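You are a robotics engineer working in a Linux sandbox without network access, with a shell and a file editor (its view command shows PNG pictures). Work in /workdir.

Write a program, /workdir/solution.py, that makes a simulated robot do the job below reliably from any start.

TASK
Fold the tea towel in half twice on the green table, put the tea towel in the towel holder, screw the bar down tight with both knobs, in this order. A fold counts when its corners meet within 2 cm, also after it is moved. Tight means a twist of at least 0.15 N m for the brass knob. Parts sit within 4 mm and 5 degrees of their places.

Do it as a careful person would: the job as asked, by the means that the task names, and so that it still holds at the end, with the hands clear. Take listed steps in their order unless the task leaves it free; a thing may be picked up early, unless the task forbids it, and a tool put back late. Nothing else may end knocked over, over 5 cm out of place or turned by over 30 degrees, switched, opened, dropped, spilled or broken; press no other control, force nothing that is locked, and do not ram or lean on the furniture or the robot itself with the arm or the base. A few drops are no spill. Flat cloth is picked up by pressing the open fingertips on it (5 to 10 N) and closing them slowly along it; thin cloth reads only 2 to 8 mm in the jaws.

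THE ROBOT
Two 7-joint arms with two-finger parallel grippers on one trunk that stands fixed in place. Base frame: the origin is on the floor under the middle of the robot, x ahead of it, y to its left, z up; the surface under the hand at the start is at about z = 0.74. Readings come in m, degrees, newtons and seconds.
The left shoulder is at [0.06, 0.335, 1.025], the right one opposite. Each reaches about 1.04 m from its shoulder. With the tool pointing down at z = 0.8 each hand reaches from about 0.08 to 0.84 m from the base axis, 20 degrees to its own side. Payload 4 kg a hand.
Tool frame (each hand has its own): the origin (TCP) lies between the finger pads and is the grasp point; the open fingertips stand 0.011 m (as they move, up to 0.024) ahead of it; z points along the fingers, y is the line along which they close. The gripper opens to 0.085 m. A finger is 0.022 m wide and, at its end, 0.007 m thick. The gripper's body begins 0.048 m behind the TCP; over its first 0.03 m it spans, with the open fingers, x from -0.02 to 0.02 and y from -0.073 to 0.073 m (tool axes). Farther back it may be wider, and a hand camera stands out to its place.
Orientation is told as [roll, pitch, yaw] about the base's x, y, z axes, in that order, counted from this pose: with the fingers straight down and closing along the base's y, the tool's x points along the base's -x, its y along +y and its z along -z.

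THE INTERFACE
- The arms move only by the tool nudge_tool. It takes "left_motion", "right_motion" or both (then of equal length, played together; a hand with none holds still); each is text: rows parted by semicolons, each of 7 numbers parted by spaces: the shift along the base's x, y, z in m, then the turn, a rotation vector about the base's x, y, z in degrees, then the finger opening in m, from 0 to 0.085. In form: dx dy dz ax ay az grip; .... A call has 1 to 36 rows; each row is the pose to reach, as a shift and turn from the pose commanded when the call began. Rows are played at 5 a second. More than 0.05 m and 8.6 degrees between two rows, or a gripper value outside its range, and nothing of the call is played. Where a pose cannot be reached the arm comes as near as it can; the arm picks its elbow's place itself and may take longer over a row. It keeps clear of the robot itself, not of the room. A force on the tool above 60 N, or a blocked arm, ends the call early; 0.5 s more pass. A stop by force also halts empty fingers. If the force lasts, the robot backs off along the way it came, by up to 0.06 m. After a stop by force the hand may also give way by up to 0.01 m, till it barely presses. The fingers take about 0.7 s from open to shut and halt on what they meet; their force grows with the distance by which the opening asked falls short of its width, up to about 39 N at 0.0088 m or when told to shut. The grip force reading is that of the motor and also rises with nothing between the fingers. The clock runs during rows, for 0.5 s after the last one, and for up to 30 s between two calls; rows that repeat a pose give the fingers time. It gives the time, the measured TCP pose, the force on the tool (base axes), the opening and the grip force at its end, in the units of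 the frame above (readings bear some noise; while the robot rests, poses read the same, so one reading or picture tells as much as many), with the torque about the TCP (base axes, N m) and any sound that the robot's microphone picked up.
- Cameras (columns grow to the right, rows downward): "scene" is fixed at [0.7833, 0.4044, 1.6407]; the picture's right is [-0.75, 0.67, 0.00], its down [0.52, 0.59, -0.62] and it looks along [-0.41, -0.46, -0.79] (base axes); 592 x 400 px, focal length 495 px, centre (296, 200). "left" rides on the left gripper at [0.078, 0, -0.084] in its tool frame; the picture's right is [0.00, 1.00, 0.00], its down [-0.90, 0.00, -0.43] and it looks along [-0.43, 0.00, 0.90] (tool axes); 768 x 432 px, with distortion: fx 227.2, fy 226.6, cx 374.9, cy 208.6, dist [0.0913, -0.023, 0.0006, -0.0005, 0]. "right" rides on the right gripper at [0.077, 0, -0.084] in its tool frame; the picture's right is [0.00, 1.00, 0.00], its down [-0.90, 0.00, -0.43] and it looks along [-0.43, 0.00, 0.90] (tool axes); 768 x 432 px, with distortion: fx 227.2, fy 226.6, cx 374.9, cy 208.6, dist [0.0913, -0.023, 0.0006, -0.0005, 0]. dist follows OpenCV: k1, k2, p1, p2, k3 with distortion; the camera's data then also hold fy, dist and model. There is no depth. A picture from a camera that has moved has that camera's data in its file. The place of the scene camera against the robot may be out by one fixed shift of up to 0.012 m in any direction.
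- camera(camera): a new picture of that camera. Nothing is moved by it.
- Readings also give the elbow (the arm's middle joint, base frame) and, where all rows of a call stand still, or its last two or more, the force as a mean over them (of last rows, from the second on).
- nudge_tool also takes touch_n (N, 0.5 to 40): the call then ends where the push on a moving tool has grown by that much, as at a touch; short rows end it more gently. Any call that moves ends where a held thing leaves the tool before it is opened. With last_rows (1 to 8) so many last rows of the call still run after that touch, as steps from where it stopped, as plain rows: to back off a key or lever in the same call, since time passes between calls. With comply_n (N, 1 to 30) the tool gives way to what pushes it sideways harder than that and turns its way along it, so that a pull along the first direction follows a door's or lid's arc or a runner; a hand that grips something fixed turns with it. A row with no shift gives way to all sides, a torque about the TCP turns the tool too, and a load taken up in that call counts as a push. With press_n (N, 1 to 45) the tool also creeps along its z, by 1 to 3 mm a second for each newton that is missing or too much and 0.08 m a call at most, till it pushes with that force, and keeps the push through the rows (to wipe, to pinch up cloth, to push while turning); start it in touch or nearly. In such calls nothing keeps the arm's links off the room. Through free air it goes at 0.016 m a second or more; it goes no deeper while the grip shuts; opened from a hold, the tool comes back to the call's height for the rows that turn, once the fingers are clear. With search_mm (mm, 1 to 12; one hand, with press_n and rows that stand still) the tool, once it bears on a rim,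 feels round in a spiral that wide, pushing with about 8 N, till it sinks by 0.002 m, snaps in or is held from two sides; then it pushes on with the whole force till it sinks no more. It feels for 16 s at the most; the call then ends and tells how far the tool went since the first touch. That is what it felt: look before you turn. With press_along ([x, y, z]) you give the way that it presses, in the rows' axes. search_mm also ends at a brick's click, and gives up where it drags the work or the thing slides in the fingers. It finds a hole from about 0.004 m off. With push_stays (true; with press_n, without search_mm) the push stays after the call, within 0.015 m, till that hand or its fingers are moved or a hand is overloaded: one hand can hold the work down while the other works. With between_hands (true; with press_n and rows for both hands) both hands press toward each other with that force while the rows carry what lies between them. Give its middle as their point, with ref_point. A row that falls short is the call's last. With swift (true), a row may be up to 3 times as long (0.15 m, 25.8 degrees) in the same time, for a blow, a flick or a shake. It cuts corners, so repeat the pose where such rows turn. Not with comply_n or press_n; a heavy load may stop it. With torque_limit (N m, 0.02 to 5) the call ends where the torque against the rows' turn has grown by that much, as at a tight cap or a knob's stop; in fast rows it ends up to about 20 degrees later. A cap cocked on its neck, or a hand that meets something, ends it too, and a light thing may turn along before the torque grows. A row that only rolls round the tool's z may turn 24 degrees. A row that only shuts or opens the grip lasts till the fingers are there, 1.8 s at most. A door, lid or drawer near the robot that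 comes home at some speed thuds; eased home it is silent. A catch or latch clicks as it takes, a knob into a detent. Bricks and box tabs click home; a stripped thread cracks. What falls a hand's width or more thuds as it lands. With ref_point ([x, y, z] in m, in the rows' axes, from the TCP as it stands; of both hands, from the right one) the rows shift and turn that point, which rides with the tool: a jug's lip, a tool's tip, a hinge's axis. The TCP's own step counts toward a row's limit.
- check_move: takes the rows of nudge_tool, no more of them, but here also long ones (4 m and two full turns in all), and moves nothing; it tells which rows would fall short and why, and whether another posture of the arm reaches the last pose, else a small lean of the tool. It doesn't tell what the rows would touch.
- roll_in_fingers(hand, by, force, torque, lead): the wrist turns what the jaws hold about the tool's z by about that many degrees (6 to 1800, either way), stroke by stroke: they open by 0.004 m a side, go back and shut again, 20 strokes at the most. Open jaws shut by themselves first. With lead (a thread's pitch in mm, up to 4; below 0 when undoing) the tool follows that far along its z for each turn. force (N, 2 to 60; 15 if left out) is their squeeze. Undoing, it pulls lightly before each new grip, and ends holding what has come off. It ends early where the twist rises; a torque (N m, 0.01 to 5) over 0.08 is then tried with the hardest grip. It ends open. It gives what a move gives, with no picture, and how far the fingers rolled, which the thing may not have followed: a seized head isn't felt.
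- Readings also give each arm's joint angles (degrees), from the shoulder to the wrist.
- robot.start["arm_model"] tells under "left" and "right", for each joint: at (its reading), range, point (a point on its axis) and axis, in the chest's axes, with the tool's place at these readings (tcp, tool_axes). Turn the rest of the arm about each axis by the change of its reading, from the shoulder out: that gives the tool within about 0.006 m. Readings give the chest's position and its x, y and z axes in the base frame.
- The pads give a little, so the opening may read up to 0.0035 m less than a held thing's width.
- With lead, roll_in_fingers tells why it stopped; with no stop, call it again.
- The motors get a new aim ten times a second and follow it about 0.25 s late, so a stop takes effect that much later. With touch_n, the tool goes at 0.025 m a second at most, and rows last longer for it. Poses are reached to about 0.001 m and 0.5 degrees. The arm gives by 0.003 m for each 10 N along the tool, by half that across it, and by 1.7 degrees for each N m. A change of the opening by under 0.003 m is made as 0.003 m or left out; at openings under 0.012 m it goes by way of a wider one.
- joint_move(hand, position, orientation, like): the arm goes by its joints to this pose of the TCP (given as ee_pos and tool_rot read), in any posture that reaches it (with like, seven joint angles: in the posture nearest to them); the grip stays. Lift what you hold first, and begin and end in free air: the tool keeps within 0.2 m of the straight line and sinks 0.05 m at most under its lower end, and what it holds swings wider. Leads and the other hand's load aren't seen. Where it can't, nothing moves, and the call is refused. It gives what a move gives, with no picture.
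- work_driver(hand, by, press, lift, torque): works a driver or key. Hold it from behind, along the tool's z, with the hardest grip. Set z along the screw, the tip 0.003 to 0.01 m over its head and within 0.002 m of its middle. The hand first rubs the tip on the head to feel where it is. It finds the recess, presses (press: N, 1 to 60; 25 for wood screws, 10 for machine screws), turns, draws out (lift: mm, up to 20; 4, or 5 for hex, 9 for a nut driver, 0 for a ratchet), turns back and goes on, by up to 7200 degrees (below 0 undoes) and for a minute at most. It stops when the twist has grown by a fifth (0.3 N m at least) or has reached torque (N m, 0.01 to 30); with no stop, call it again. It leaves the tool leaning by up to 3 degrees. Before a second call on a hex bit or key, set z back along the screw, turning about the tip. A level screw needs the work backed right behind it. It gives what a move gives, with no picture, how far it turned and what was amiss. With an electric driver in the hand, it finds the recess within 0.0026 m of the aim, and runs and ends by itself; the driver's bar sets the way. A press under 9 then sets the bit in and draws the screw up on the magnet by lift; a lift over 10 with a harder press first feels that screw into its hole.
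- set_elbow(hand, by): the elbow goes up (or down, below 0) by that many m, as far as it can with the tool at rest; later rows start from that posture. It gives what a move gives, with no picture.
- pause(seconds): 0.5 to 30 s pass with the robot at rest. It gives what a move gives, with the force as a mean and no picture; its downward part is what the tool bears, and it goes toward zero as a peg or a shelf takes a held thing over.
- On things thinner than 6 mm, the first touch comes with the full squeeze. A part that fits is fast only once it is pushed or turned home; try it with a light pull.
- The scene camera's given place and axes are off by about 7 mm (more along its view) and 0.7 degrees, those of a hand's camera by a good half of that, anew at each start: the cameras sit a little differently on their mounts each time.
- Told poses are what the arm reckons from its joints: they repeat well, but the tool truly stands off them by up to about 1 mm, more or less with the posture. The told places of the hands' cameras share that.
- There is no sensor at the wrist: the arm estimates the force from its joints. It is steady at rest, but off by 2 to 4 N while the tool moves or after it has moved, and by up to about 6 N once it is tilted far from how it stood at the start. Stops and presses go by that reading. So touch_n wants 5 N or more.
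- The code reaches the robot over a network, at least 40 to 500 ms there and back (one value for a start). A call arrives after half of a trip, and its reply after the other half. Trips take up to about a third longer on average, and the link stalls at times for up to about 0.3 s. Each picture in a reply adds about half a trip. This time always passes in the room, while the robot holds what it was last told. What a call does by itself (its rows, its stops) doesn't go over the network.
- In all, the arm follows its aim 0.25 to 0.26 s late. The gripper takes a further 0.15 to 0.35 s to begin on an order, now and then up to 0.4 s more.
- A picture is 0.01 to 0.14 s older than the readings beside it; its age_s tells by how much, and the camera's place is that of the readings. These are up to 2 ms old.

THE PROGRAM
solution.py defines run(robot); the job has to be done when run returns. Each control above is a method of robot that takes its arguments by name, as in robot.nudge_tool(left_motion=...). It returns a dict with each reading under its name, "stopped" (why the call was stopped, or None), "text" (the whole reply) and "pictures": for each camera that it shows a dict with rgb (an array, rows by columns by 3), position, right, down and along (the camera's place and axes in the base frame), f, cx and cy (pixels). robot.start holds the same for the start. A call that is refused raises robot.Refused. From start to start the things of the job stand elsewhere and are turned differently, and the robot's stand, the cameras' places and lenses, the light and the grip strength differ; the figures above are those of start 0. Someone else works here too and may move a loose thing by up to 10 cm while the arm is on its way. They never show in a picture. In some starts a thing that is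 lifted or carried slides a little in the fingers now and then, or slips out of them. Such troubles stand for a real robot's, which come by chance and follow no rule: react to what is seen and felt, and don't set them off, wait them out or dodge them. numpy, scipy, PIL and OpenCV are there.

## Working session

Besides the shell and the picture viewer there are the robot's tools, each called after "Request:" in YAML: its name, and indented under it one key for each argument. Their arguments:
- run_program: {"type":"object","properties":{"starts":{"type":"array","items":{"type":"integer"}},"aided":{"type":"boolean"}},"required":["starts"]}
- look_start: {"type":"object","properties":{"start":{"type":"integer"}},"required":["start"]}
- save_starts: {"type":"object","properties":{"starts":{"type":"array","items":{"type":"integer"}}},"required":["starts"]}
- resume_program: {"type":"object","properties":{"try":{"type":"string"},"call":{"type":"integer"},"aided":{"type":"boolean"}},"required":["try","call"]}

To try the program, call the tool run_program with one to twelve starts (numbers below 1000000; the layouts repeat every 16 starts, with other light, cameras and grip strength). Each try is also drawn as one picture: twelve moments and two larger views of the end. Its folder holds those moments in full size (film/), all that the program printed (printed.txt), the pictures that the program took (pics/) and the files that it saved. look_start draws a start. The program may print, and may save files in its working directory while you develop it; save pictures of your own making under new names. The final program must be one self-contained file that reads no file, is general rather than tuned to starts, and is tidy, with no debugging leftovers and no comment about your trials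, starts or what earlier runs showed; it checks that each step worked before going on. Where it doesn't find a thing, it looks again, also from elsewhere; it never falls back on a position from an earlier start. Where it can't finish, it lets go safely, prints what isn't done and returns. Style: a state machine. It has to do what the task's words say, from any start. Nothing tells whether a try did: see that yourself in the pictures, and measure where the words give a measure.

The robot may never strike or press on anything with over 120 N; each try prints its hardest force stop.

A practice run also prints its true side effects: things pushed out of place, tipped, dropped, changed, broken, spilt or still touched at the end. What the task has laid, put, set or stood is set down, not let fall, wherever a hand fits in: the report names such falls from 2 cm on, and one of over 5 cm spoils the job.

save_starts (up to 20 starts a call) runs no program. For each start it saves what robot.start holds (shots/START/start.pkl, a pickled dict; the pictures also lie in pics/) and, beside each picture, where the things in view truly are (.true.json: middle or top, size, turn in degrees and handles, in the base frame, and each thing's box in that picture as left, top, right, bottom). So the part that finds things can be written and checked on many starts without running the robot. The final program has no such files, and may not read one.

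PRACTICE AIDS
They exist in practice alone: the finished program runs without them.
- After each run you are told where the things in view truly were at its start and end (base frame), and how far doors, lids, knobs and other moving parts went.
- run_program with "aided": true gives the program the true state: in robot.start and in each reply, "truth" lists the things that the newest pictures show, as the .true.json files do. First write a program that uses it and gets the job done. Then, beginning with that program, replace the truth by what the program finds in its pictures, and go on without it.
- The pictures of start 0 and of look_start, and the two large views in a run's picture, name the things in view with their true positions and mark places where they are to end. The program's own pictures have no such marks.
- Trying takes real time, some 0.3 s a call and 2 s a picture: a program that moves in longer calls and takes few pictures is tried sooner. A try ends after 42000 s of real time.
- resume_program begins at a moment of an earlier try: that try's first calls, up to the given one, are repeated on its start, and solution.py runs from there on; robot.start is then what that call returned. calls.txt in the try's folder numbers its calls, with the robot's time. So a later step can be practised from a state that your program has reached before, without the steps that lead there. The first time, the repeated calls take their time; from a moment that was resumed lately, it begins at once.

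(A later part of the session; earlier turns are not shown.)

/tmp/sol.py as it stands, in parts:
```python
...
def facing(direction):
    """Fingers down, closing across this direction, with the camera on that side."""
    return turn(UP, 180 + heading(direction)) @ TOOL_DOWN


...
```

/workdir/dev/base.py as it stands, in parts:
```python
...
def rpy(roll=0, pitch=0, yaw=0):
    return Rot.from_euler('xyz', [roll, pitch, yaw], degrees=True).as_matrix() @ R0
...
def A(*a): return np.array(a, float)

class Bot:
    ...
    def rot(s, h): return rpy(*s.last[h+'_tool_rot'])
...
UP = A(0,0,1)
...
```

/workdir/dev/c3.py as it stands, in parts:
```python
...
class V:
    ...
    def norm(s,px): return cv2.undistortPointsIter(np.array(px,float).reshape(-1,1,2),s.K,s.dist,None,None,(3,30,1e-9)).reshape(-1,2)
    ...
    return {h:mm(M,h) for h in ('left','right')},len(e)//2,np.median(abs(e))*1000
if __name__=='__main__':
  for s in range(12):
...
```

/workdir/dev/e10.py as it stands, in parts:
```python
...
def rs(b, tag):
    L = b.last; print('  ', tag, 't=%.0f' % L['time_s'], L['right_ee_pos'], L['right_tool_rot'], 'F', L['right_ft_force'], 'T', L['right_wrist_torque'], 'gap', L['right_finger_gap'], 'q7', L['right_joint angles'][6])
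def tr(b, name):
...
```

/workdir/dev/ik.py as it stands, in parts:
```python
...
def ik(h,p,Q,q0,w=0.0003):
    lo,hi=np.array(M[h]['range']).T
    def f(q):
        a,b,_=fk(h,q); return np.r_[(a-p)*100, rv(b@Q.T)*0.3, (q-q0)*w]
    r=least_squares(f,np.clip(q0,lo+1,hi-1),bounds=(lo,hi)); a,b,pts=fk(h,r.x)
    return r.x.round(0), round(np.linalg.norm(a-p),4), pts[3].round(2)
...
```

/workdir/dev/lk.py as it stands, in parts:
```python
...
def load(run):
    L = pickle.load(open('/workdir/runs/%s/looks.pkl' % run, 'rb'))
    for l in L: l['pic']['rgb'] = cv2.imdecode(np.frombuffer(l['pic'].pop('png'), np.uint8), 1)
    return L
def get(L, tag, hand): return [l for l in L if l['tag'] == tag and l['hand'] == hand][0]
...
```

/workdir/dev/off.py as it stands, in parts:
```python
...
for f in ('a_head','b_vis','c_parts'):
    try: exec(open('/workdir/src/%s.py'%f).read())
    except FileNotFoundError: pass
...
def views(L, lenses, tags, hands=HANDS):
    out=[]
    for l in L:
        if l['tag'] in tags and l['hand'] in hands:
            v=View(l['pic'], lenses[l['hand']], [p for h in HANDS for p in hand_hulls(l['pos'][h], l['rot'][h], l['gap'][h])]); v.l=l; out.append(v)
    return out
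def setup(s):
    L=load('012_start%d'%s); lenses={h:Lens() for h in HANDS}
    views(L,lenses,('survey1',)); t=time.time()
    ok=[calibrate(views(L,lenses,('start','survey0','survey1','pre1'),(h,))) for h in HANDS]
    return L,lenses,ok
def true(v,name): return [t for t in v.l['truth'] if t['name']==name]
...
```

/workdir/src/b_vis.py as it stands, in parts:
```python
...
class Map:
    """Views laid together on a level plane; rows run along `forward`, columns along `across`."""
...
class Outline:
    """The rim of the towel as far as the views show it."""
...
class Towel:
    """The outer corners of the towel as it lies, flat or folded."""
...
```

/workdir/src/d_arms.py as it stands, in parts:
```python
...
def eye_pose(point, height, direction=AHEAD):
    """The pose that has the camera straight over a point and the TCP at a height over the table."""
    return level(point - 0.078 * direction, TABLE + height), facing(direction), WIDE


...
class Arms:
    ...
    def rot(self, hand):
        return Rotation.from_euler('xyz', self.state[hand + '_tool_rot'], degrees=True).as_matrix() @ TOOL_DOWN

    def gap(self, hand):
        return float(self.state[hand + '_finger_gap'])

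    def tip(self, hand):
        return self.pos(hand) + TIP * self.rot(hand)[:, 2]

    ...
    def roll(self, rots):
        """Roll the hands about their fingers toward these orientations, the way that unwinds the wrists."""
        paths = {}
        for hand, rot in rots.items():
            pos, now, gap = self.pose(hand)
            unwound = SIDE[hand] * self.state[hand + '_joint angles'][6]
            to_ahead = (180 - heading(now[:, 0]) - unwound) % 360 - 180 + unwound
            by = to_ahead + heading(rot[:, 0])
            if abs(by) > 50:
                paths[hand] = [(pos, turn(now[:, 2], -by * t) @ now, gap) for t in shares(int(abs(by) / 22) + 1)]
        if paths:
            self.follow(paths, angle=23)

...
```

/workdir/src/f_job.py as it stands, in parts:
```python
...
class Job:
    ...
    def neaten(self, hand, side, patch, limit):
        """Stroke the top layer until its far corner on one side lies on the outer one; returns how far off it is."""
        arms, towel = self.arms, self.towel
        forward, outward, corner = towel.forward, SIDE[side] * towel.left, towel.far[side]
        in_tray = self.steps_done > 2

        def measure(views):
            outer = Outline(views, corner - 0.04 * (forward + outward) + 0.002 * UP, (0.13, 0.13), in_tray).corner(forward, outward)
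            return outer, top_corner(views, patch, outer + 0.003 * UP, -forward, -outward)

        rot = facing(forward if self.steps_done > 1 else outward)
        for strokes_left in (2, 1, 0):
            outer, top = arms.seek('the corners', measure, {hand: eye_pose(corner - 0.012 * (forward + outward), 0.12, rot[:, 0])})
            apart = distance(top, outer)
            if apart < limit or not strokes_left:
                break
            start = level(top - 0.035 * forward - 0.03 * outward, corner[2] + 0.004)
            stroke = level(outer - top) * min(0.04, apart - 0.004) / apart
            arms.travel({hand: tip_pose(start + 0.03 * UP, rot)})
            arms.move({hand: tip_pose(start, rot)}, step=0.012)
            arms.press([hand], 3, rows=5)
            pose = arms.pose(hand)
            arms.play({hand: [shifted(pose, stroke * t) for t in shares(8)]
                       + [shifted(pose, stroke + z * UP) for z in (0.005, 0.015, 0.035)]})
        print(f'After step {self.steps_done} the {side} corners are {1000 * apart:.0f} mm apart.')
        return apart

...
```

```bash
cd /workdir; cat > dev/mktex.py <<'EOF'
exec(open('/workdir/dev/off.py').read())
L,lenses,ok=setup(0)
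V=views(L,lenses,('survey0','survey1','pre1'))
t=Towel(Outline(V,np.array([0.6,0.05,0.741]),(0.3,0.3)))
m=Map(V,t.centre,(t.length/2,t.width/2),t.forward)
print(t.length,t.width,m.red.shape, lenses['right'].table)
np.save('/workdir/dev/tex.npy',np.dstack([m.red,m.blue,m.light]))
EOF
python3 dev/mktex.py
cat > dev/mock.py <<'EOF'
"""A crude kinematic stand-in, only to shake out programming errors."""
import numpy as np, cv2, pickle, sys, time
from scipy.spatial.transform import Rotation as Rot
TEX=np.load('/workdir/dev/tex.npy'); T=0.74
R0=np.diag([-1.,1,-1]); H=('left','right')
def Rz(a): return Rot.from_euler('z',a,degrees=True).as_matrix()
def reach(g): return 0.0571*np.sqrt(1-((g/2-0.0049)/0.0571)**2)-0.0329
K=np.array([[227.2,0,374.9],[0,226.6,208.6],[0,0,1]]); D=np.array([0.0913,-0.023,0.0006,-0.0005,0])
uv=np.dstack(np.meshgrid(np.arange(768.),np.arange(432.))).reshape(-1,1,2)
RAYS=np.column_stack([cv2.undistortPointsIter(uv,K,D,None,None,(3,40,1e-7)).reshape(-1,2),np.ones(len(uv))]).astype(np.float32)
CAM=np.array([[0,1,0],[-np.cos(.445),0,-np.sin(.445)],[-np.sin(.445),0,np.cos(.445)]])
class Refused(Exception): pass
class Mock:
    Refused=Refused
    def __init__(s,hook=None,bar=(0.55,-0.11,3),knobs=((0.72,-0.12),(0.75,-0.2))):
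        s.p={'left':np.array([0.4372,0.1425,1.0709]),'right':np.array([0.5515,-0.3809,1.0056])}
        s.R={h:R0.copy() for h in H}; s.g={h:0.085 for h in H}; s.q={'left':139.9,'right':-152.5}; s.t=0; s.hook=hook
        s.holder=np.array([0.515,-0.265]); s.bar=np.array([bar[0],bar[1],T]); s.baryaw=bar[2]
        s.knobs=[np.array([*k,T]) for k in knobs]; s.held={h:None for h in H}; s.turned={}
        s.folds=0; s.tw=np.array([0.585,0.08]); s.twz=T+0.001; s.n=0; s.lifted=False
        s.start=s.reply(pics=H)
    def size(s): return np.array([(0.437,0.313),(0.218,0.313),(0.218,0.156)][s.folds])
    def render(s,h):
        eye=s.p[h]+s.R[h]@[0.078,0,-0.084]; ax=CAM@s.R[h].T; rays=RAYS@ax.astype(np.float32)
        col=np.zeros((len(rays),3),np.float32); dn=np.minimum(rays[:,2],-1e-3)
        def at(z): return eye[:2].astype(np.float32)+rays[:,:2]*((z-eye[2])/dn)[:,None].astype(np.float32)
        layers=[]
        def rect(c,half,z,colour,yaw=0): layers.append((z,'r',c,half,colour,yaw))
        def disc(c,r,z,colour): layers.append((z,'d',c,r,colour,0))
        wood=(.33,-.35,0); 
        rect(s.holder,(.149,.109),T+.008,wood)
        for e in (-1,1):
            for z in (.02,.03,.038): rect(s.holder+[e*.142,0],(.007,.109),T+z,wood)
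            rect(s.holder+[0,e*.106],(.149,.003),T+.02,wood)
            for z in (.04,.046,.055,.06,.065): disc(s.holder+[e*.142,0],.0028,T+z,(.13,.03,0))
        rect(s.bar[:2],(.153,.011),s.bar[2]+.016,(.45,-.2,-.9),s.baryaw)
        for e in (-1,1): disc(s.bar[:2]+(Rz(s.baryaw)@[e*.142,0,0])[:2],.0035,s.bar[2]+.0161,(.1,0,-2.5))
        for k in s.knobs:
            for z in (.002,.009,.018): disc(k[:2],.012,k[2]+z,(.4,-1.4,-.2))
        layers.append((s.twz,'t',s.tw,s.size()/2,None,0))
        for z,kind,c,half,colour,yaw in sorted(layers,key=lambda l:l[0]):
            if z>eye[2]-0.02: continue
            d=(at(z)-np.float32(c))@Rz(yaw)[:2,:2].astype(np.float32)
            m=(np.hypot(*d.T)<half) if kind=='d' else (np.abs(d)<np.float32(half)).all(1)
            if kind=='t':
                u=(d[m]+half)*1000
                if s.folds==1: u=np.column_stack([218-u[:,0],u[:,1]])
                if s.folds==2: u=np.column_stack([218+u[:,0],156-u[:,1]])
                col[m]=TEX[np.clip(u[:,0],0,TEX.shape[0]-1).round().astype(int),np.clip(u[:,1],0,TEX.shape[1]-1).round().astype(int)]
            else: col[m]=colour
        G=np.exp(col[:,2])*130; im=np.column_stack([G*np.exp(col[:,0]-.17),G,G*np.exp(col[:,1]-.06)])-4
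        return dict(rgb=np.clip(im,0,255).astype(np.uint8).reshape(432,768,3),position=eye,right=ax[0],down=ax[1],along=ax[2],f=227.2,fy=226.6,cx=374.9,cy=208.6,dist=D)
    def reply(s,stopped=None,pics=(),text=''):
        o=dict(stopped=stopped,text=text,time_s=s.t,pictures={h:s.render(h) for h in pics})
        for h in H:
            o[h+'_ee_pos']=s.p[h].tolist(); o[h+'_tool_rot']=Rot.from_matrix(s.R[h]@R0).as_euler('xyz',degrees=True).tolist()
            o[h+'_finger_gap']=s.g[h]; o[h+'_joint angles']=[0]*6+[s.q[h]]; o[h+'_ft_force']=[0,0,0]
        s.n+=1
        if s.hook and hasattr(s,'start'): s.hook(s)
        return o
    def camera(s,camera): s.t+=.3; return s.reply(pics=(camera,))
    def floor(s,h):
        """lowest TCP z here"""
        p=s.p[h]; tip=p+s.R[h][:,2]*reach(s.g[h]); d=tip[:2]-s.holder; z=T+0.001; held=s.held[h]
        stud=min(np.hypot(*(p[:2]-s.holder-[e*.142,0])) for e in (-1,1))
        if held=='bar':
            off=np.hypot(*(s.bar[:2]-s.holder)); return T+.027+(.038 if off<.002 else .065 if off<.02 else 0)
        if isinstance(held,int): return T+.027+(.060 if stud<.001 else .065 if stud<.012 else 0)
        if abs(d[0])<.149 and abs(d[1])<.109: z=T+(.038 if abs(d[0])>.135 else .013)
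        for k in s.knobs:
            if s.g[h]<.01 and np.hypot(*(tip[:2]-k[:2]))<.012: z=max(z,k[2]+.018)
        return z+p[2]-tip[2]
    def grip(s,h,g):
        p=s.p[h]; held=s.held[h]
        w={None:0,'bar':.022,'cloth':.005}.get(held,.0235)
        if held is not None and g>w+.002:
            if held=='bar': s.bar[2]=T+(.038 if abs(s.bar[1]-s.holder[1])<.02 else 0)
            elif held=='cloth':
                if s.lifted and s.folds<2 and all(v=='cloth' for v in s.held.values()):
                    s.tw=s.tw+([.109-.04,.03] if s.folds==0 else [0,.07]); s.folds+=1; s.twz+=.001
                elif s.folds==2 and s.held['left'] is None and abs(s.tw[1]-s.holder[1])<.06: s.twz=T+.011
                s.lifted=False
            s.held[h]=None; w=0
        elif held is None and g<s.g[h]:
            if g<.022<s.g[h] and np.linalg.norm(p-s.bar-[0,0,.027])<.01: s.held[h]='bar'; w=.022
            for i,k in enumerate(s.knobs):
                if g<.0235<s.g[h] and np.linalg.norm(p-k-[0,0,.027])<.008: s.held[h]=i; w=.0235
            if g<.005<=s.g[h] and p[2]<s.twz+.035 and (np.abs(p[:2]-s.tw)<s.size()/2+.01).all(): s.held[h]='cloth'; w=.005
        s.g[h]=max(g,w)
    def carry(s,h,d,dyaw):
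        held=s.held[h]
        if held=='bar': s.bar=s.bar+d; s.baryaw+=dyaw
        elif isinstance(held,int): s.knobs[held]=s.knobs[held]+d
        elif held=='cloth':
            if s.p[h][2]>T+.1: s.lifted=True
            if s.folds==2 and s.held['left'] is None: s.tw=s.tw+d[:2]
    def place(s,h,p,R):
        dyaw=Rot.from_matrix(R@s.R[h].T).as_rotvec(degrees=True)[2]; d=p-s.p[h]
        s.q[h]+=dyaw*(-1 if h=='left' else 1); s.p[h],s.R[h]=p,R; s.carry(h,d,dyaw)
        assert abs(s.q[h])<200,(h,s.q[h])
        w=p-R[:,2]*.31; r=np.linalg.norm(w-[0.06,0.335*(1 if h=='left' else -1),1.025])
        if r>0.72: print('MOCK reach',h,p.round(3),round(r,3))
    def nudge_tool(s,left_motion=None,right_motion=None,touch_n=None,press_n=None,search_mm=None,press_along=None,push_stays=None):
        M={h:np.array([[float(v) for v in r.split()] for r in m.split(';')]) for h,m in zip(H,(left_motion,right_motion)) if m}
        assert len({len(m) for m in M.values()})==1 and 1<=len(next(iter(M.values())))<=36
        base={h:(s.p[h].copy(),s.R[h].copy()) for h in M}; s.t+=.7
        for h,m in M.items():
            m=np.vstack([np.zeros(7),m]); assert (m[:,6]>=0).all() and (m[:,6]<=.085).all()
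            for a,b in zip(m,m[1:]):
                w=(Rot.from_rotvec(b[3:6],degrees=True)*Rot.from_rotvec(a[3:6],degrees=True).inv()).as_rotvec(degrees=True); n=np.linalg.norm(w); d=np.linalg.norm(b[:3]-a[:3])
                assert d<=.05 and (n<=8.6 or (n<=24 and abs(w@base[h][1][:,2])>.999*n and d<1e-4)),(d,w)
        for i in range(len(next(iter(M.values())))):
            s.t+=.2
            for h,m in M.items():
                s.place(h,base[h][0]+m[i,:3],Rot.from_rotvec(m[i,3:6],degrees=True).as_matrix()@base[h][1]); s.grip(h,m[i,6])
                if search_mm:
                    goal=s.holder-s.bar[:2] if s.held[h]=='bar' else min((s.holder+[e*.142,0]-s.p[h][:2] for e in (-1,1)),key=np.linalg.norm)
                    if np.linalg.norm(goal)<.005: s.place(h,s.p[h]+[*goal,0],s.R[h])
                f=s.floor(h)
                if press_n or s.p[h][2]<f-1e-4:
                    if not press_n and not touch_n and s.p[h][2]<f-.004: print('MOCK hit',h,s.p[h].round(3),f)
                    s.place(h,np.array([*s.p[h][:2],f]),s.R[h])
                    if touch_n: return s.reply('the force on the tool changed by as much as was asked')
                    if search_mm: return s.reply('it sank and bears again')
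            if np.linalg.norm(s.p['left']-s.p['right'])<.15: print('MOCK hands near',s.p)
        return s.reply()
    def roll_in_fingers(s,hand,by,force,torque,lead):
        s.grip(hand,0); k=s.held[hand]; s.t+=70
        if k is None: return s.reply(text='the grip shut on nothing')
        s.turned[k]=s.turned.get(k,0)+900; s.place(hand,s.p[hand]-[0,0,.002],s.R[hand]); s.grip(hand,.035)
        return s.reply(text='stopped: the twist at the wrist rose to the torque asked for' if s.turned[k]>2000 else '')
def go(m):
    G={}; exec(''.join(open('/workdir/src/'+f).read() for f in ('a_head.py','b_vis.py','c_parts.py','d_arms.py','e_cloth.py','f_job.py')),G)
    for name in 'survey check_towel clear_way fold_once fold_twice stow check_stowed lay_bar set_knob tighten_knob'.split():
        def wrap(f):
            def g(self):
                m.now=f.__name__; print('>>',f.__name__,'t=%.0f cpu=%.0f'%(m.t,time.process_time())); return f(self)
            g.__name__=f.__name__; return g
        setattr(G['Job'],name,wrap(getattr(G['Job'],name)))
    G['run'](m); print('END t',m.t,'calls',m.n,m.bar,m.knobs,m.tw,m.folds)
if __name__=='__main__': go(Mock())
EOF
time python3 dev/mock.py
```

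```text
0.4363637697801797 0.31501460660546626 (437, 316) [-0.1 -0.1  4.9]
>> survey t=0 cpu=5
>> clear_way t=11 cpu=17
>> fold_once t=11 cpu=18
fold_once: a corner of the towel is hidden
>> check_towel t=39 cpu=23
MOCK reach left [0.751 0.176 0.86 ] 0.724
After step 1 the left corners are 1 mm apart.
MOCK reach right [0.683 0.002 0.896] 0.731
MOCK reach right [0.717 0.024 0.878] 0.766
MOCK reach right [0.751 0.045 0.86 ] 0.802
MOCK hands near {'left': array([0.751     , 0.176     , 0.86000118]), 'right': array([0.751     , 0.045     , 0.86000118])}
After step 1 the right corners are 0 mm apart.
>> clear_way t=46 cpu=31
>> fold_twice t=46 cpu=31
MOCK reach left [0.751 0.176 0.86 ] 0.724
MOCK reach right [0.751 0.045 0.86 ] 0.802
MOCK hands near {'left': array([0.751     , 0.176     , 0.86000118]), 'right': array([0.751     , 0.045     , 0.86000118])}
MOCK reach left [0.751 0.176 0.86 ] 0.724
MOCK reach right [0.751 0.045 0.86 ] 0.802
MOCK hands near {'left': array([0.751     , 0.176     , 0.86000118]), 'right': array([0.751     , 0.045     , 0.86000118])}
MOCK reach left [0.751 0.176 0.86 ] 0.724
MOCK reach right [0.751 0.045 0.86 ] 0.802
MOCK hands near {'left': array([0.751     , 0.176     , 0.86000118]), 'right': array([0.751     , 0.045     , 0.86000118])}
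MOCK reach left [0.751 0.176 0.86 ] 0.724
MOCK reach right [0.751 0.045 0.86 ] 0.802
MOCK hands near {'left': array([0.751     , 0.176     , 0.86000118]), 'right': array([0.751     , 0.045     , 0.86000118])}
MOCK reach left [0.751 0.176 0.86 ] 0.724
MOCK reach right [0.751 0.045 0.86 ] 0.802
MOCK hands near {'left': array([0.751     , 0.176     , 0.86000118]), 'right': array([0.751     , 0.045     , 0.86000118])}
MOCK reach right [0.714 0.033 0.858] 0.764
MOCK hands near {'left': array([0.74167   , 0.175     , 0.86067118]), 'right': array([0.71367   , 0.03267   , 0.85833118])}
MOCK reach right [0.676 0.02  0.857] 0.725
MOCK reach left [0.695 0.01  0.832] 0.723
MOCK reach left [ 0.695 -0.03   0.824] 0.74
MOCK reach left [ 0.714 -0.031  0.806] 0.759
MOCK reach left [ 0.734 -0.031  0.787] 0.778
MOCK reach left [ 0.734 -0.031  0.783] 0.778
MOCK reach left [ 0.734 -0.031  0.779] 0.777
MOCK reach left [ 0.734 -0.031  0.774] 0.777
MOCK reach left [ 0.734 -0.031  0.77 ] 0.777
MOCK reach left [ 0.734 -0.031  0.765] 0.776
MOCK reach left [ 0.734 -0.031  0.765] 0.776
MOCK reach left [ 0.734 -0.031  0.762] 0.776
MOCK reach left [ 0.734 -0.031  0.765] 0.776
MOCK reach left [ 0.734 -0.031  0.762] 0.776
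MOCK reach left [ 0.734 -0.031  0.765] 0.776
MOCK reach left [ 0.734 -0.031  0.762] 0.776
MOCK reach left [ 0.734 -0.031  0.765] 0.776
MOCK reach left [ 0.734 -0.031  0.762] 0.776
MOCK reach left [ 0.734 -0.031  0.765] 0.776
MOCK reach left [ 0.734 -0.031  0.762] 0.776
MOCK reach left [ 0.734 -0.031  0.765] 0.776
MOCK reach left [ 0.734 -0.031  0.762] 0.776
MOCK reach left [ 0.734 -0.031  0.765] 0.776
MOCK reach left [ 0.734 -0.031  0.762] 0.776
MOCK reach left [ 0.734 -0.03   0.762] 0.776
MOCK reach left [ 0.734 -0.03   0.762] 0.776
MOCK reach left [ 0.734 -0.029  0.762] 0.776
MOCK reach left [ 0.734 -0.029  0.763] 0.776
MOCK reach left [ 0.734 -0.029  0.763] 0.776
MOCK reach left [ 0.734 -0.029  0.763] 0.776
MOCK reach left [ 0.734 -0.028  0.763] 0.776
MOCK reach left [ 0.734 -0.028  0.763] 0.776
MOCK reach left [ 0.734 -0.027  0.763] 0.776
MOCK reach left [ 0.734 -0.027  0.763] 0.776
MOCK reach left [ 0.734 -0.026  0.763] 0.776
MOCK reach left [ 0.734 -0.026  0.764] 0.776
MOCK reach left [ 0.734 -0.025  0.764] 0.776
MOCK reach left [ 0.734 -0.025  0.764] 0.776
MOCK reach left [ 0.734 -0.025  0.764] 0.776
MOCK reach left [ 0.734 -0.025  0.764] 0.776
MOCK reach left [ 0.734 -0.024  0.764] 0.776
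MOCK reach left [ 0.734 -0.023  0.764] 0.776
MOCK reach left [ 0.734 -0.023  0.764] 0.776
MOCK reach left [ 0.734 -0.022  0.764] 0.776
MOCK reach left [ 0.734 -0.022  0.765] 0.776
MOCK reach left [ 0.734 -0.022  0.765] 0.776
MOCK reach left [ 0.734 -0.021  0.765] 0.776
MOCK reach left [ 0.734 -0.02   0.765] 0.777
MOCK reach left [ 0.734 -0.019  0.765] 0.777
MOCK reach left [ 0.734 -0.019  0.765] 0.778
MOCK reach left [ 0.734 -0.018  0.765] 0.778
MOCK reach left [ 0.734 -0.017  0.765] 0.779
MOCK reach left [ 0.734 -0.017  0.765] 0.78
MOCK reach left [ 0.734 -0.016  0.765] 0.779
MOCK reach left [ 0.734 -0.015  0.766] 0.779
MOCK reach left [ 0.734 -0.014  0.766] 0.779
MOCK reach left [ 0.734 -0.013  0.766] 0.778
MOCK reach left [ 0.734 -0.012  0.766] 0.778
MOCK reach left [ 0.734 -0.012  0.766] 0.778
MOCK reach left [ 0.734 -0.012  0.766] 0.778
MOCK reach left [ 0.734 -0.012  0.766] 0.778
MOCK reach left [ 0.734 -0.012  0.766] 0.778
MOCK reach left [ 0.734 -0.012  0.766] 0.778
MOCK reach left [ 0.734 -0.012  0.766] 0.778
MOCK reach left [ 0.734 -0.012  0.766] 0.778
MOCK reach left [ 0.734 -0.014  0.778] 0.762
MOCK reach left [ 0.734 -0.019  0.792] 0.765
MOCK reach left [ 0.734 -0.024  0.806] 0.769
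MOCK reach left [ 0.734 -0.029  0.82 ] 0.773
MOCK reach left [ 0.734 -0.034  0.835] 0.778
MOCK reach left [ 0.734 -0.039  0.849] 0.782
MOCK reach left [ 0.734 -0.044  0.863] 0.787
MOCK reach left [ 0.734 -0.049  0.877] 0.792
MOCK reach left [ 0.734 -0.054  0.891] 0.798
MOCK reach left [ 0.734 -0.037  0.891] 0.789
MOCK reach left [ 0.734 -0.019  0.891] 0.781
MOCK reach left [ 0.734 -0.002  0.891] 0.774
MOCK reach left [0.734 0.016 0.891] 0.766
MOCK reach left [0.734 0.039 0.881] 0.751
MOCK reach left [0.734 0.062 0.872] 0.737
MOCK reach left [0.734 0.084 0.862] 0.724
MOCK reach right [0.567 0.127 0.839] 0.73
MOCK reach right [0.567 0.146 0.83 ] 0.749
MOCK reach right [0.567 0.164 0.82 ] 0.767
MOCK reach right [0.567 0.181 0.811] 0.786
MOCK reach right [0.567 0.197 0.802] 0.805
MOCK reach right [0.567 0.212 0.792] 0.823
MOCK reach right [0.567 0.225 0.783] 0.839
MOCK reach right [0.567 0.235 0.773] 0.854
MOCK reach right [0.567 0.231 0.775] 0.851
MOCK reach right [0.567 0.228 0.776] 0.848
MOCK reach right [0.567 0.222 0.778] 0.844
MOCK reach right [0.567 0.222 0.778] 0.844
MOCK reach right [0.567 0.222 0.778] 0.844
MOCK reach right [0.567 0.222 0.784] 0.844
MOCK reach right [0.567 0.222 0.79 ] 0.845
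MOCK reach right [0.567 0.222 0.798] 0.845
MOCK reach right [0.567 0.222 0.808] 0.846
MOCK reach right [0.567 0.222 0.823] 0.847
MOCK reach right [0.567 0.222 0.838] 0.849
MOCK reach right [0.567 0.224 0.854] 0.824
MOCK reach right [0.567 0.225 0.869] 0.8
MOCK reach right [0.567 0.226 0.885] 0.775
>> check_towel t=74 cpu=38
MOCK reach right [0.567 0.226 0.885] 0.775
MOCK reach right [0.567 0.226 0.885] 0.775
MOCK reach right [0.567 0.226 0.885] 0.775
MOCK reach right [0.567 0.226 0.885] 0.775
MOCK reach right [0.567 0.226 0.885] 0.775
MOCK reach right [0.569 0.185 0.894] 0.749
MOCK hands near {'left': array([0.712     , 0.2255    , 0.89429366]), 'right': array([0.56886   , 0.18505   , 0.89428897])}
MOCK reach right [0.571 0.144 0.904] 0.725
MOCK hands near {'left': array([0.69      , 0.21825   , 0.90357366]), 'right': array([0.57071   , 0.14387   , 0.90356897])}
MOCK hands near {'left': array([0.668     , 0.211     , 0.91286366]), 'right': array([0.57257   , 0.1027    , 0.91285897])}
After step 2 the left corners are 1 mm apart.
>> clear_way t=82 cpu=44
>> stow t=89 cpu=50
MOCK reach left [ 0.527 -0.137  1.02 ] 0.731
stow: the towel is not in view
>> check_towel t=127 cpu=62
MOCK reach left [ 0.527 -0.137  1.02 ] 0.731
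MOCK reach left [ 0.527 -0.137  1.02 ] 0.731
MOCK reach left [ 0.527 -0.137  1.02 ] 0.731
MOCK reach left [ 0.527 -0.137  1.02 ] 0.731
MOCK reach left [ 0.527 -0.137  1.02 ] 0.731
check_towel: a corner of the towel is hidden
>> check_towel t=139 cpu=82
check_towel: a corner of the towel is hidden
>> check_towel t=148 cpu=102
check_towel: a corner of the towel is hidden
>> check_towel t=156 cpu=122
check_towel: a corner of the towel is hidden
>> check_towel t=165 cpu=140
check_towel: a corner of the towel is hidden
>> check_towel t=174 cpu=158
check_towel: a corner of the towel is hidden
>> check_towel t=182 cpu=177
check_towel: a corner of the towel is hidden
>> check_towel t=191 cpu=195
check_towel: a corner of the towel is hidden
>> check_towel t=200 cpu=214
check_towel: a corner of the towel is hidden
>> check_towel t=209 cpu=229
check_towel: a corner of the towel is hidden
Not done: put the towel in the holder; lay the bar on; tighten the first knob; tighten the second knob
END t 223.99999999999974 calls 243 [ 0.55 -0.11  0.74] [array([ 0.72, -0.12,  0.74]), array([ 0.75, -0.2 ,  0.74])] [ 0.51301 -0.23323] 2
real	2m33.539s
user	4m7.614s
sys	0m3.909s
```

```bash
cd /workdir; for s in 0 5; do grep -A1 "FOLD1\|FOLD2\|PUT\|top2\|laid2" runs/014_start$s/printed.txt | cut -c1-200; done; grep -i "short\|NOTE" runs/014_start*/printed.txt | cut -c1-200 | sort | uniq | head -20; cat dev/ik.py | head -40
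```

```text
   FOLD1 corners [[0.626, -0.049, 0.741], [0.633, 0.264, 0.741], [0.635, 0.266, 0.743], [0.632, -0.043, 0.751]] top 0.755 {'centre': [0.527, 0.109, 0.742], 'lies_open': 0.52}
[[0.417, 0.268, 0.741], [0.418, -0.048, 0.755], [0.632, -0.043, 0.751], [0.635, 0.266, 0.743]]
--
   top2 corners [[0.636, -0.03, 0.741], [0.631, 0.277, 0.741], [0.634, 0.275, 0.742], [0.634, -0.037, 0.746]] top 0.754 {'centre': [0.529, 0.118, 0.741], 'lies_open': 0.52}
   NOTE right hand out of reach, approached as far as the arm can: row 10 (row 10: joint 4 at its end (1 is at the shoulder); short by 0.02 m and 2.0 degrees)
   laid2 corners [[0.636, -0.03, 0.741], [0.631, 0.277, 0.741], [0.634, 0.275, 0.742], [0.634, -0.037, 0.746]] top 0.754 {'centre': [0.529, 0.118, 0.741], 'lies_open': 0.52}
   NOTE right hand out of reach, approached as far as the arm can: row 1 (row 1: joint 4 at its end (1 is at the shoulder); short by 0.001 m and 6.0 degrees)
   FOLD2 corners [[0.636, -0.03, 0.741], [0.631, 0.277, 0.741], [0.634, 0.275, 0.742], [0.634, -0.037, 0.746]] top 0.754 {'centre': [0.529, 0.118, 0.741], 'lies_open': 0.52}
[[0.415, 0.274, 0.741], [0.425, -0.043, 0.741], [0.634, -0.037, 0.746], [0.634, 0.275, 0.742]]
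   FOLD1 corners [[0.629, -0.046, 0.741], [0.634, 0.268, 0.741], [0.637, 0.268, 0.743], [0.635, -0.042, 0.75]] top 0.753 {'centre': [0.529, 0.112, 0.741], 'lies_open': 0.53}
[[0.419, 0.27, 0.741], [0.419, -0.047, 0.75], [0.635, -0.042, 0.75], [0.637, 0.268, 0.743]]
--
   top2 corners [[0.608, -0.016, 0.741], [0.673, 0.288, 0.741], [0.675, 0.286, 0.742], [0.612, -0.017, 0.747]] top 0.765 {'centre': [0.542, 0.153, 0.742], 'lies_open': 0.5}
   NOTE right hand out of reach, approached as far as the arm can: row 8 (row 8: joint 4 at its end (1 is at the shoulder); short by 0.004 m and 1.0 degrees)
   laid2 corners [[0.608, -0.016, 0.741], [0.673, 0.288, 0.741], [0.675, 0.286, 0.742], [0.612, -0.017, 0.747]] top 0.765 {'centre': [0.542, 0.153, 0.742], 'lies_open': 0.5}
   NOTE right hand out of reach, approached as far as the arm can: row 1 (row 1: joint 4 at its end (1 is at the shoulder); short by 0.001 m and 8.0 degrees)
   FOLD2 corners [[0.608, -0.016, 0.741], [0.673, 0.288, 0.741], [0.675, 0.286, 0.742], [0.612, -0.017, 0.747]] top 0.765 {'centre': [0.542, 0.153, 0.742], 'lies_open': 0.5}
[[0.424, 0.04, 0.746], [0.612, -0.017, 0.747], [0.675, 0.286, 0.742], [0.46, 0.326, 0.741]]
--
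   PUT corners [[0.476, -0.297, 0.75], [0.606, -0.082, 0.757], [0.608, -0.09, 0.758], [0.485, -0.303, 0.749]] top 0.784 {'centre': [0.501, -0.236, 0.757], 'lies_open': 0.42}
   TRAIL 3.7 [ 0.499 -0.089  0.76 ]
runs/014_start0/printed.txt:   NOTE right hand out of reach, approached as far as the arm can: row 1 (row 1: joint 4 at its end (1 is at the shoulder); short by 0.001 m and 6.0 degrees)
runs/014_start0/printed.txt:   NOTE right hand out of reach, approached as far as the arm can: row 10 (row 10: joint 4 at its end (1 is at the shoulder); short by 0.02 m and 2.0 degrees)
runs/014_start0/printed.txt:   NOTE stopped in row 17 (right hand): the held thing left the tool; the commanded pose is now the measured one
runs/014_start0/printed.txt:   NOTE stopped in row 2 (right hand): the force on the tool passed its limit at 60 N (the readings are from after the stop); the commanded pose is now the measured one
runs/014_start0/printed.txt:   NOTE stopped in row 7 (left hand): the held thing left the tool; the commanded pose is now the measured one
runs/014_start0/printed.txt:   NOTE stops so far: 1, the hardest at 60 N
runs/014_start1/printed.txt:   NOTE stopped in row 13 (right hand): the held thing left the tool; the commanded pose is now the measured one
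runs/014_start10/printed.txt:   NOTE right hand out of reach, approached as far as the arm can: row 1 (row 1: the arm would meet the other arm; short by 0.018 m and 1.0 degrees)
runs/014_start10/printed.txt:   NOTE stopped in row 5 (right hand): the held thing left the tool; the commanded pose is now the measured one
runs/014_start11/printed.txt:   NOTE right hand out of reach, approached as far as the arm can: row 1 (row 1: joint 4 at its end (1 is at the shoulder); short by 0.001 m and 5.0 degrees)
runs/014_start11/printed.txt:   NOTE right hand out of reach, approached as far as the arm can: row 10 (row 10: joint 4 at its end (1 is at the shoulder); short by 0.015 m and 2.0 degrees)
runs/014_start11/printed.txt:   NOTE stopped in row 3 (left hand): the held thing left the tool; the commanded pose is now the measured one
runs/014_start3/printed.txt:   NOTE left hand out of reach, approached as far as the arm can: row 4 (row 4: the arm would meet the other arm; short by 0.027 m and 4.0 degrees)
runs/014_start3/printed.txt:   NOTE right hand out of reach, approached as far as the arm can: row 1 (row 1: joint 4 at its end (1 is at the shoulder); short by 0.002 m and 5.0 degrees)
runs/014_start3/printed.txt:   NOTE stopped in row 21 (right hand): the held thing left the tool; the commanded pose is now the measured one
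runs/014_start4/printed.txt:   NOTE stopped in row 19 (right hand): the held thing left the tool; the commanded pose is now the measured one
runs/014_start5/printed.txt:   NOTE right hand out of reach, approached as far as the arm can: row 1 (row 1: joint 4 at its end (1 is at the shoulder); short by 0.001 m and 8.0 degrees)
runs/014_start5/printed.txt:   NOTE right hand out of reach, approached as far as the arm can: row 8 (row 8: joint 4 at its end (1 is at the shoulder); short by 0.004 m and 1.0 degrees)
runs/014_start5/printed.txt:   NOTE stopped in row 3 (left hand): the held thing left the tool; the commanded pose is now the measured one
runs/014_start6/printed.txt:   NOTE left hand out of reach, approached as far as the arm can: row 1 (row 1: the arm would meet the other arm; short by 0.005 m and 1.0 degrees)
import pickle, numpy as np
from scipy.spatial.transform import Rotation as Rot
from scipy.optimize import least_squares
from base import *
D=pickle.load(open('/workdir/shots/0/start.pkl','rb')); M=D['arm_model']; C=np.array(D['chest position'])
def fk(h,q):
    m=M[h]; R=np.eye(3); t=np.zeros(3); pts=[]
    for i in range(7):
        p=np.array(m['point'][i]); pts.append(R@p+t+C)
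        r=Rot.from_rotvec(unit(m['axis'][i])*np.radians(q[i]-m['at'][i])).as_matrix()
        t=t+R@(p-r@p); R=R@r
    return R@np.array(m['tcp'])+t+C, R@np.array(m['tool_axes']).T, pts
def ik(h,p,Q,q0,w=0.0003):
    lo,hi=np.array(M[h]['range']).T
    def f(q):
        a,b,_=fk(h,q); return np.r_[(a-p)*100, rv(b@Q.T)*0.3, (q-q0)*w]
    r=least_squares(f,np.clip(q0,lo+1,hi-1),bounds=(lo,hi)); a,b,pts=fk(h,r.x)
    return r.x.round(0), round(np.linalg.norm(a-p),4), pts[3].round(2)
if __name__=='__main__':
    print(fk('right',[44.1, 42.5, 59.0, 100.1, -40.9, 62.0, -61.2])[:2])
```

```bash
cd /workdir; python3 - <<'EOF'
p='dev/mock.py'; s=open(p).read()
s=s.replace("s.tw=s.tw+([.109-.04,.03] if s.folds==0 else [0,.07]); s.folds+=1; s.twz+=.001","s.tw=s.tw+([.109,0] if s.folds==0 else [0,.078]); s.folds+=1; s.twz+=.001")
s=s.replace("            if s.p[h][2]>T+.1: s.lifted=True\n","""            if s.p[h][2]>T+.1 and not s.lifted:
                s.lifted=True; s.tw=s.tw+[[-.167,.03],[0,-.01],[0,0]][s.folds]
""")
s=s.replace("if s.folds==2 and s.held['left'] is None: s.tw=s.tw+d[:2]","if s.folds==2 and s.held['left'] is None: s.tw=s.tw+d[:2]; s.twz=T+.012 if s.tw[1]<.05 else s.twz")
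s=s.replace("if r>0.72: print(","if r>0.735: print(")
open(p,'w').write(s)
p='src/f_job.py'; s=open(p).read()
s=s.replace('''        rot = facing(forward if self.steps_done > 1 else outward)
''','''        rot = facing(forward)
''').replace("eye_pose(corner - 0.012 * (forward + outward), 0.12, rot[:, 0])","eye_pose(corner - 0.012 * (forward + outward), 0.12, forward)")
open(p,'w').write(s)
EOF
time python3 dev/mock.py | awk '!seen[$0]++' | cut -c1-150 | head -70
```

```text
>> survey t=0 cpu=5
>> clear_way t=11 cpu=18
>> fold_once t=11 cpu=19
>> check_towel t=35 cpu=26
After step 1 the left corners are 1 mm apart.
After step 1 the right corners are 1 mm apart.
>> clear_way t=44 cpu=34
>> fold_twice t=44 cpu=34
MOCK reach right [0.44  0.203 0.792] 0.744
MOCK reach right [0.44  0.216 0.783] 0.762
MOCK reach right [0.44  0.225 0.773] 0.777
MOCK reach right [0.44  0.222 0.775] 0.774
MOCK reach right [0.44  0.218 0.776] 0.771
MOCK reach right [0.44  0.212 0.778] 0.766
MOCK reach right [0.44  0.212 0.784] 0.766
MOCK reach right [0.44  0.212 0.79 ] 0.767
MOCK reach right [0.44  0.212 0.798] 0.767
MOCK reach right [0.44  0.212 0.808] 0.768
MOCK reach right [0.44  0.212 0.823] 0.77
MOCK reach right [0.44  0.212 0.838] 0.772
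MOCK reach right [0.44  0.214 0.854] 0.745
>> check_towel t=70 cpu=42
MOCK hands near {'left': array([0.60027   , 0.21257   , 0.90125366]), 'right': array([0.47506   , 0.14675   , 0.90124897])}
MOCK hands near {'left': array([0.59689   , 0.20748   , 0.90937366]), 'right': array([0.49255   , 0.11196   , 0.90937897])}
After step 2 the left corners are 0 mm apart.
>> clear_way t=78 cpu=47
>> stow t=84 cpu=53
>> check_stowed t=118 cpu=58
After step 3 the left corners are 0 mm apart.
>> lay_bar t=123 cpu=62
>> set_knob t=154 cpu=72
MOCK reach right [ 0.72  -0.041  0.855] 0.736
>> tighten_knob t=194 cpu=86
>> set_knob t=411 cpu=86
MOCK reach right [ 0.75  -0.121  0.855] 0.736
>> tighten_knob t=447 cpu=100
The job is done.
END t 672.0999999999991 calls 186 [ 0.5153  -0.26497  0.778  ] [array([ 0.37314, -0.26477,  0.794  ]), array([ 0.65716   , -0.26497   ,  0.79400063])]
real	1m3.915s
user	1m39.089s
sys	0m1.068s
```

```bash
cd /workdir; grep -h "top2\|FOLD2" runs/013_start*/printed.txt | cut -c1-130 | head -24; for f in dev/e12.py; do grep -n "lay(b" $f; done
```

```text
   top2 corners [[0.626, 0.002, 0.866], [0.63, 0.146, 0.741], [0.634, 0.143, 0.742], [0.629, 0.002, 0.87]] top 0.887 {'centre': [0
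   FOLD2 corners [[0.629, 0.164, 0.749], [0.631, 0.171, 0.741], [0.635, 0.168, 0.742], [0.634, 0.172, 0.75]] top 0.764 {'centre': 
   top2 corners [[0.625, 0.003, 0.862], [0.629, 0.145, 0.741], [0.633, 0.144, 0.742], [0.63, 0.003, 0.87]] top 0.89 {'centre': [0.
   FOLD2 corners [[0.63, 0.143, 0.748], [0.629, 0.149, 0.741], [0.632, 0.147, 0.742], [0.632, 0.151, 0.748]] top 0.757 {'centre': 
   top2 corners [[0.619, 0.003, 0.863], [0.633, 0.15, 0.741], [0.637, 0.146, 0.742], [0.623, 0.002, 0.867]] top 0.887 {'centre': [
   FOLD2 corners [[0.62, 0.145, 0.749], [0.63, 0.154, 0.741], [0.633, 0.152, 0.743], [0.634, 0.152, 0.75]] top 0.772 {'centre': [0
   top2 corners [[0.619, 0.003, 0.862], [0.63, 0.145, 0.741], [0.633, 0.143, 0.742], [0.628, 0.003, 0.872]] top 0.889 {'centre': [
   FOLD2 corners [[0.623, 0.137, 0.76], [0.628, 0.147, 0.741], [0.632, 0.145, 0.742], [0.632, 0.146, 0.746]] top 0.766 {'centre': 
   top2 corners [[0.624, 0.003, 0.866], [0.632, 0.146, 0.741], [0.637, 0.143, 0.742], [0.631, 0.002, 0.872]] top 0.888 {'centre': 
   FOLD2 corners [[0.629, 0.14, 0.759], [0.632, 0.147, 0.741], [0.636, 0.145, 0.742], [0.638, 0.147, 0.749]] top 0.766 {'centre': 
   top2 corners [[0.627, 0.006, 0.862], [0.632, 0.148, 0.741], [0.636, 0.146, 0.742], [0.619, -0.002, 0.882]] top 0.888 {'centre':
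   FOLD2 corners [[0.636, 0.143, 0.749], [0.631, 0.152, 0.741], [0.635, 0.151, 0.742], [0.639, 0.152, 0.742]] top 0.759 {'centre':
   top2 corners [[0.622, 0.003, 0.864], [0.627, 0.146, 0.741], [0.631, 0.144, 0.742], [0.629, 0.002, 0.868]] top 0.885 {'centre': 
   FOLD2 corners [[0.625, 0.149, 0.749], [0.626, 0.13, 0.741], [0.629, 0.128, 0.742], [0.634, 0.153, 0.747]] top 0.761 {'centre': 
   top2 corners [[0.628, 0.005, 0.862], [0.636, 0.149, 0.741], [0.64, 0.147, 0.742], [0.633, 0.005, 0.868]] top 0.886 {'centre': [
   FOLD2 corners [[0.638, 0.145, 0.747], [0.636, 0.154, 0.741], [0.64, 0.152, 0.742], [0.642, 0.153, 0.747]] top 0.758 {'centre': 
   top2 corners [[0.624, 0.001, 0.862], [0.654, 0.148, 0.741], [0.658, 0.143, 0.742], [0.629, 0.001, 0.869]] top 0.886 {'centre': 
   FOLD2 corners [[0.641, 0.137, 0.754], [0.655, 0.15, 0.741], [0.66, 0.145, 0.742], [0.66, 0.146, 0.755]] top 0.791 {'centre': [0
   top2 corners [[0.623, 0.0, 0.865], [0.625, 0.145, 0.741], [0.63, 0.142, 0.742], [0.628, 0.0, 0.871]] top 0.887 {'centre': [0.52
   FOLD2 corners [[0.616, 0.152, 0.749], [0.624, 0.153, 0.741], [0.629, 0.15, 0.742], [0.627, 0.154, 0.743]] top 0.766 {'centre': 
   top2 corners [[0.628, 0.003, 0.859], [0.632, 0.149, 0.741], [0.636, 0.147, 0.742], [0.633, -0.006, 0.867]] top 0.887 {'centre':
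   FOLD2 corners [[0.636, 0.146, 0.747], [0.631, 0.153, 0.741], [0.635, 0.151, 0.742], [0.642, 0.154, 0.746]] top 0.761 {'centre':
   top2 corners [[0.622, 0.005, 0.864], [0.625, 0.149, 0.741], [0.629, 0.146, 0.742], [0.626, 0.004, 0.871]] top 0.886 {'centre': 
   FOLD2 corners [[0.621, 0.145, 0.75], [0.631, 0.137, 0.741], [0.634, 0.134, 0.742], [0.632, 0.151, 0.75]] top 0.77 {'centre': [0
36:def lay(b, end, u, Q, th, n=16, th0=0):
124:    lay(b, {h: A(far[h][0]-d+0.008, far[h][1]-ins*sg[h], ZT+0.008) for h in H}, u, Q, th); b.corners('laid')
```

```bash
cd /workdir/dev; ls ../shots | tr '\n' ' '; python3 - <<'EOF'
from ik import *
import json,glob
print(M['right']['range'])
S=A(0.06,-0.335,1.025)
for s in range(16):
    f=glob.glob('/workdir/shots/%d/**/*scene*.true.json'%s,recursive=True)
    if not f: continue
    T=json.load(open(f[0])); T=T['things'] if isinstance(T,dict) else T
    out=[]
    for t in T:
        if t['name']=='brass knob':
            p=A(*t['centre'][:2],0.767); 
            out.append((p[:2].round(3).tolist(), round(np.linalg.norm(p+UP*.31-S),3), ik('right',p,rpy(0,0,180),A(20,50,0,50,0,70,-10))[1], ik('right',p+UP*.083,rpy(0,0,180),A(20,50,0,50,0,70,-10))[1]))
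    print(s,out)
for y in (0.0,-0.1,-0.2,-0.3,-0.4):
  for z in (0.767,0.85,0.95):
    x=0.6
    while ik('right',A(x,y,z),rpy(0,0,180),A(20,50,0,50,0,70,-10))[1]<0.001: x+=0.005
    print(y,z,round(x,3),round(np.linalg.norm(A(x,y,z+.31)-S),3))
EOF
```

```text
0 1 10 11 12 13 14 15 2 3 4 5 6 7 8 9 [[-175.0, 175.0], [-126.0, 126.0], [-175.0, 175.0], [2.0, 145.0], [-175.0, 175.0], [-117.0, 117.0], [-175.0, 175.0]]
0 [([0.718, -0.122], np.float64(0.694), np.float64(0.0), np.float64(0.0)), ([0.749, -0.182], np.float64(0.708), np.float64(0.0), np.float64(0.0))]
1 [([0.743, -0.156], np.float64(0.708), np.float64(0.0), np.float64(0.0)), ([0.714, -0.248], np.float64(0.662), np.float64(0.0), np.float64(0.0))]
2 [([0.77, -0.172], np.float64(0.73), np.float64(0.0), np.float64(0.001)), ([0.745, -0.125], np.float64(0.718), np.float64(0.0), np.float64(0.0))]
3 [([0.746, -0.096], np.float64(0.728), np.float64(0.0), np.float64(0.0004)), ([0.712, -0.143], np.float64(0.682), np.float64(0.0), np.float64(0.0))]
4 [([0.726, -0.111], np.float64(0.705), np.float64(0.0), np.float64(0.0)), ([0.754, -0.249], np.float64(0.701), np.float64(0.0), np.float64(0.0))]
5 [([0.759, -0.148], np.float64(0.725), np.float64(0.0), np.float64(0.0)), ([0.72, -0.228], np.float64(0.671), np.float64(0.0), np.float64(0.0))]
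6 [([0.758, -0.15], np.float64(0.724), np.float64(0.0), np.float64(0.0)), ([0.765, -0.226], np.float64(0.715), np.float64(0.0), np.float64(0.0))]
7 [([0.695, -0.098], np.float64(0.68), np.float64(0.0), np.float64(0.0)), ([0.712, -0.163], np.float64(0.676), np.float64(0.0), np.float64(0.0))]
8 [([0.709, -0.113], np.float64(0.688), np.float64(0.0), np.float64(0.0)), ([0.7, -0.247], np.float64(0.648), np.float64(0.0), np.float64(0.0))]
9 [([0.697, -0.125], np.float64(0.673), np.float64(0.0), np.float64(0.0)), ([0.704, -0.26], np.float64(0.65), np.float64(0.0), np.float64(0.0))]
10 [([0.736, -0.152], np.float64(0.702), np.float64(0.0), np.float64(0.0)), ([0.731, -0.215], np.float64(0.684), np.float64(0.0), np.float64(0.0))]
11 [([0.702, -0.129], np.float64(0.676), np.float64(0.0), np.float64(0.0)), ([0.727, -0.228], np.float64(0.678), np.float64(0.0), np.float64(0.0))]
12 [([0.73, -0.153], np.float64(0.696), np.float64(0.0), np.float64(0.0)), ([0.77, -0.226], np.float64(0.72), np.float64(0.0), np.float64(0.0))]
13 [([0.758, -0.139], np.float64(0.727), np.float64(0.0), np.float64(0.0002)), ([0.704, -0.208], np.float64(0.658), np.float64(0.0), np.float64(0.0))]
14 [([0.76, -0.169], np.float64(0.721), np.float64(0.0), np.float64(0.0)), ([0.716, -0.17], np.float64(0.678), np.float64(0.0), np.float64(0.0))]
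15 [([0.712, -0.113], np.float64(0.691), np.float64(0.0), np.float64(0.0)), ([0.736, -0.234], np.float64(0.685), np.float64(0.0), np.float64(0.0))]
0.0 0.767 0.72 0.742
0.0 0.85 0.71 0.744
0.0 0.95 0.68 0.743
-0.1 0.767 0.765 0.745
-0.1 0.85 0.75 0.741
-0.1 0.95 0.725 0.743
-0.2 0.767 0.79 0.744
-0.2 0.85 0.78 0.745
-0.2 0.95 0.75 0.741
-0.3 0.767 0.8 0.743
-0.3 0.85 0.79 0.743
-0.3 0.95 0.765 0.744
-0.4 0.767 0.795 0.74
-0.4 0.85 0.785 0.74
-0.4 0.95 0.76 0.741
```

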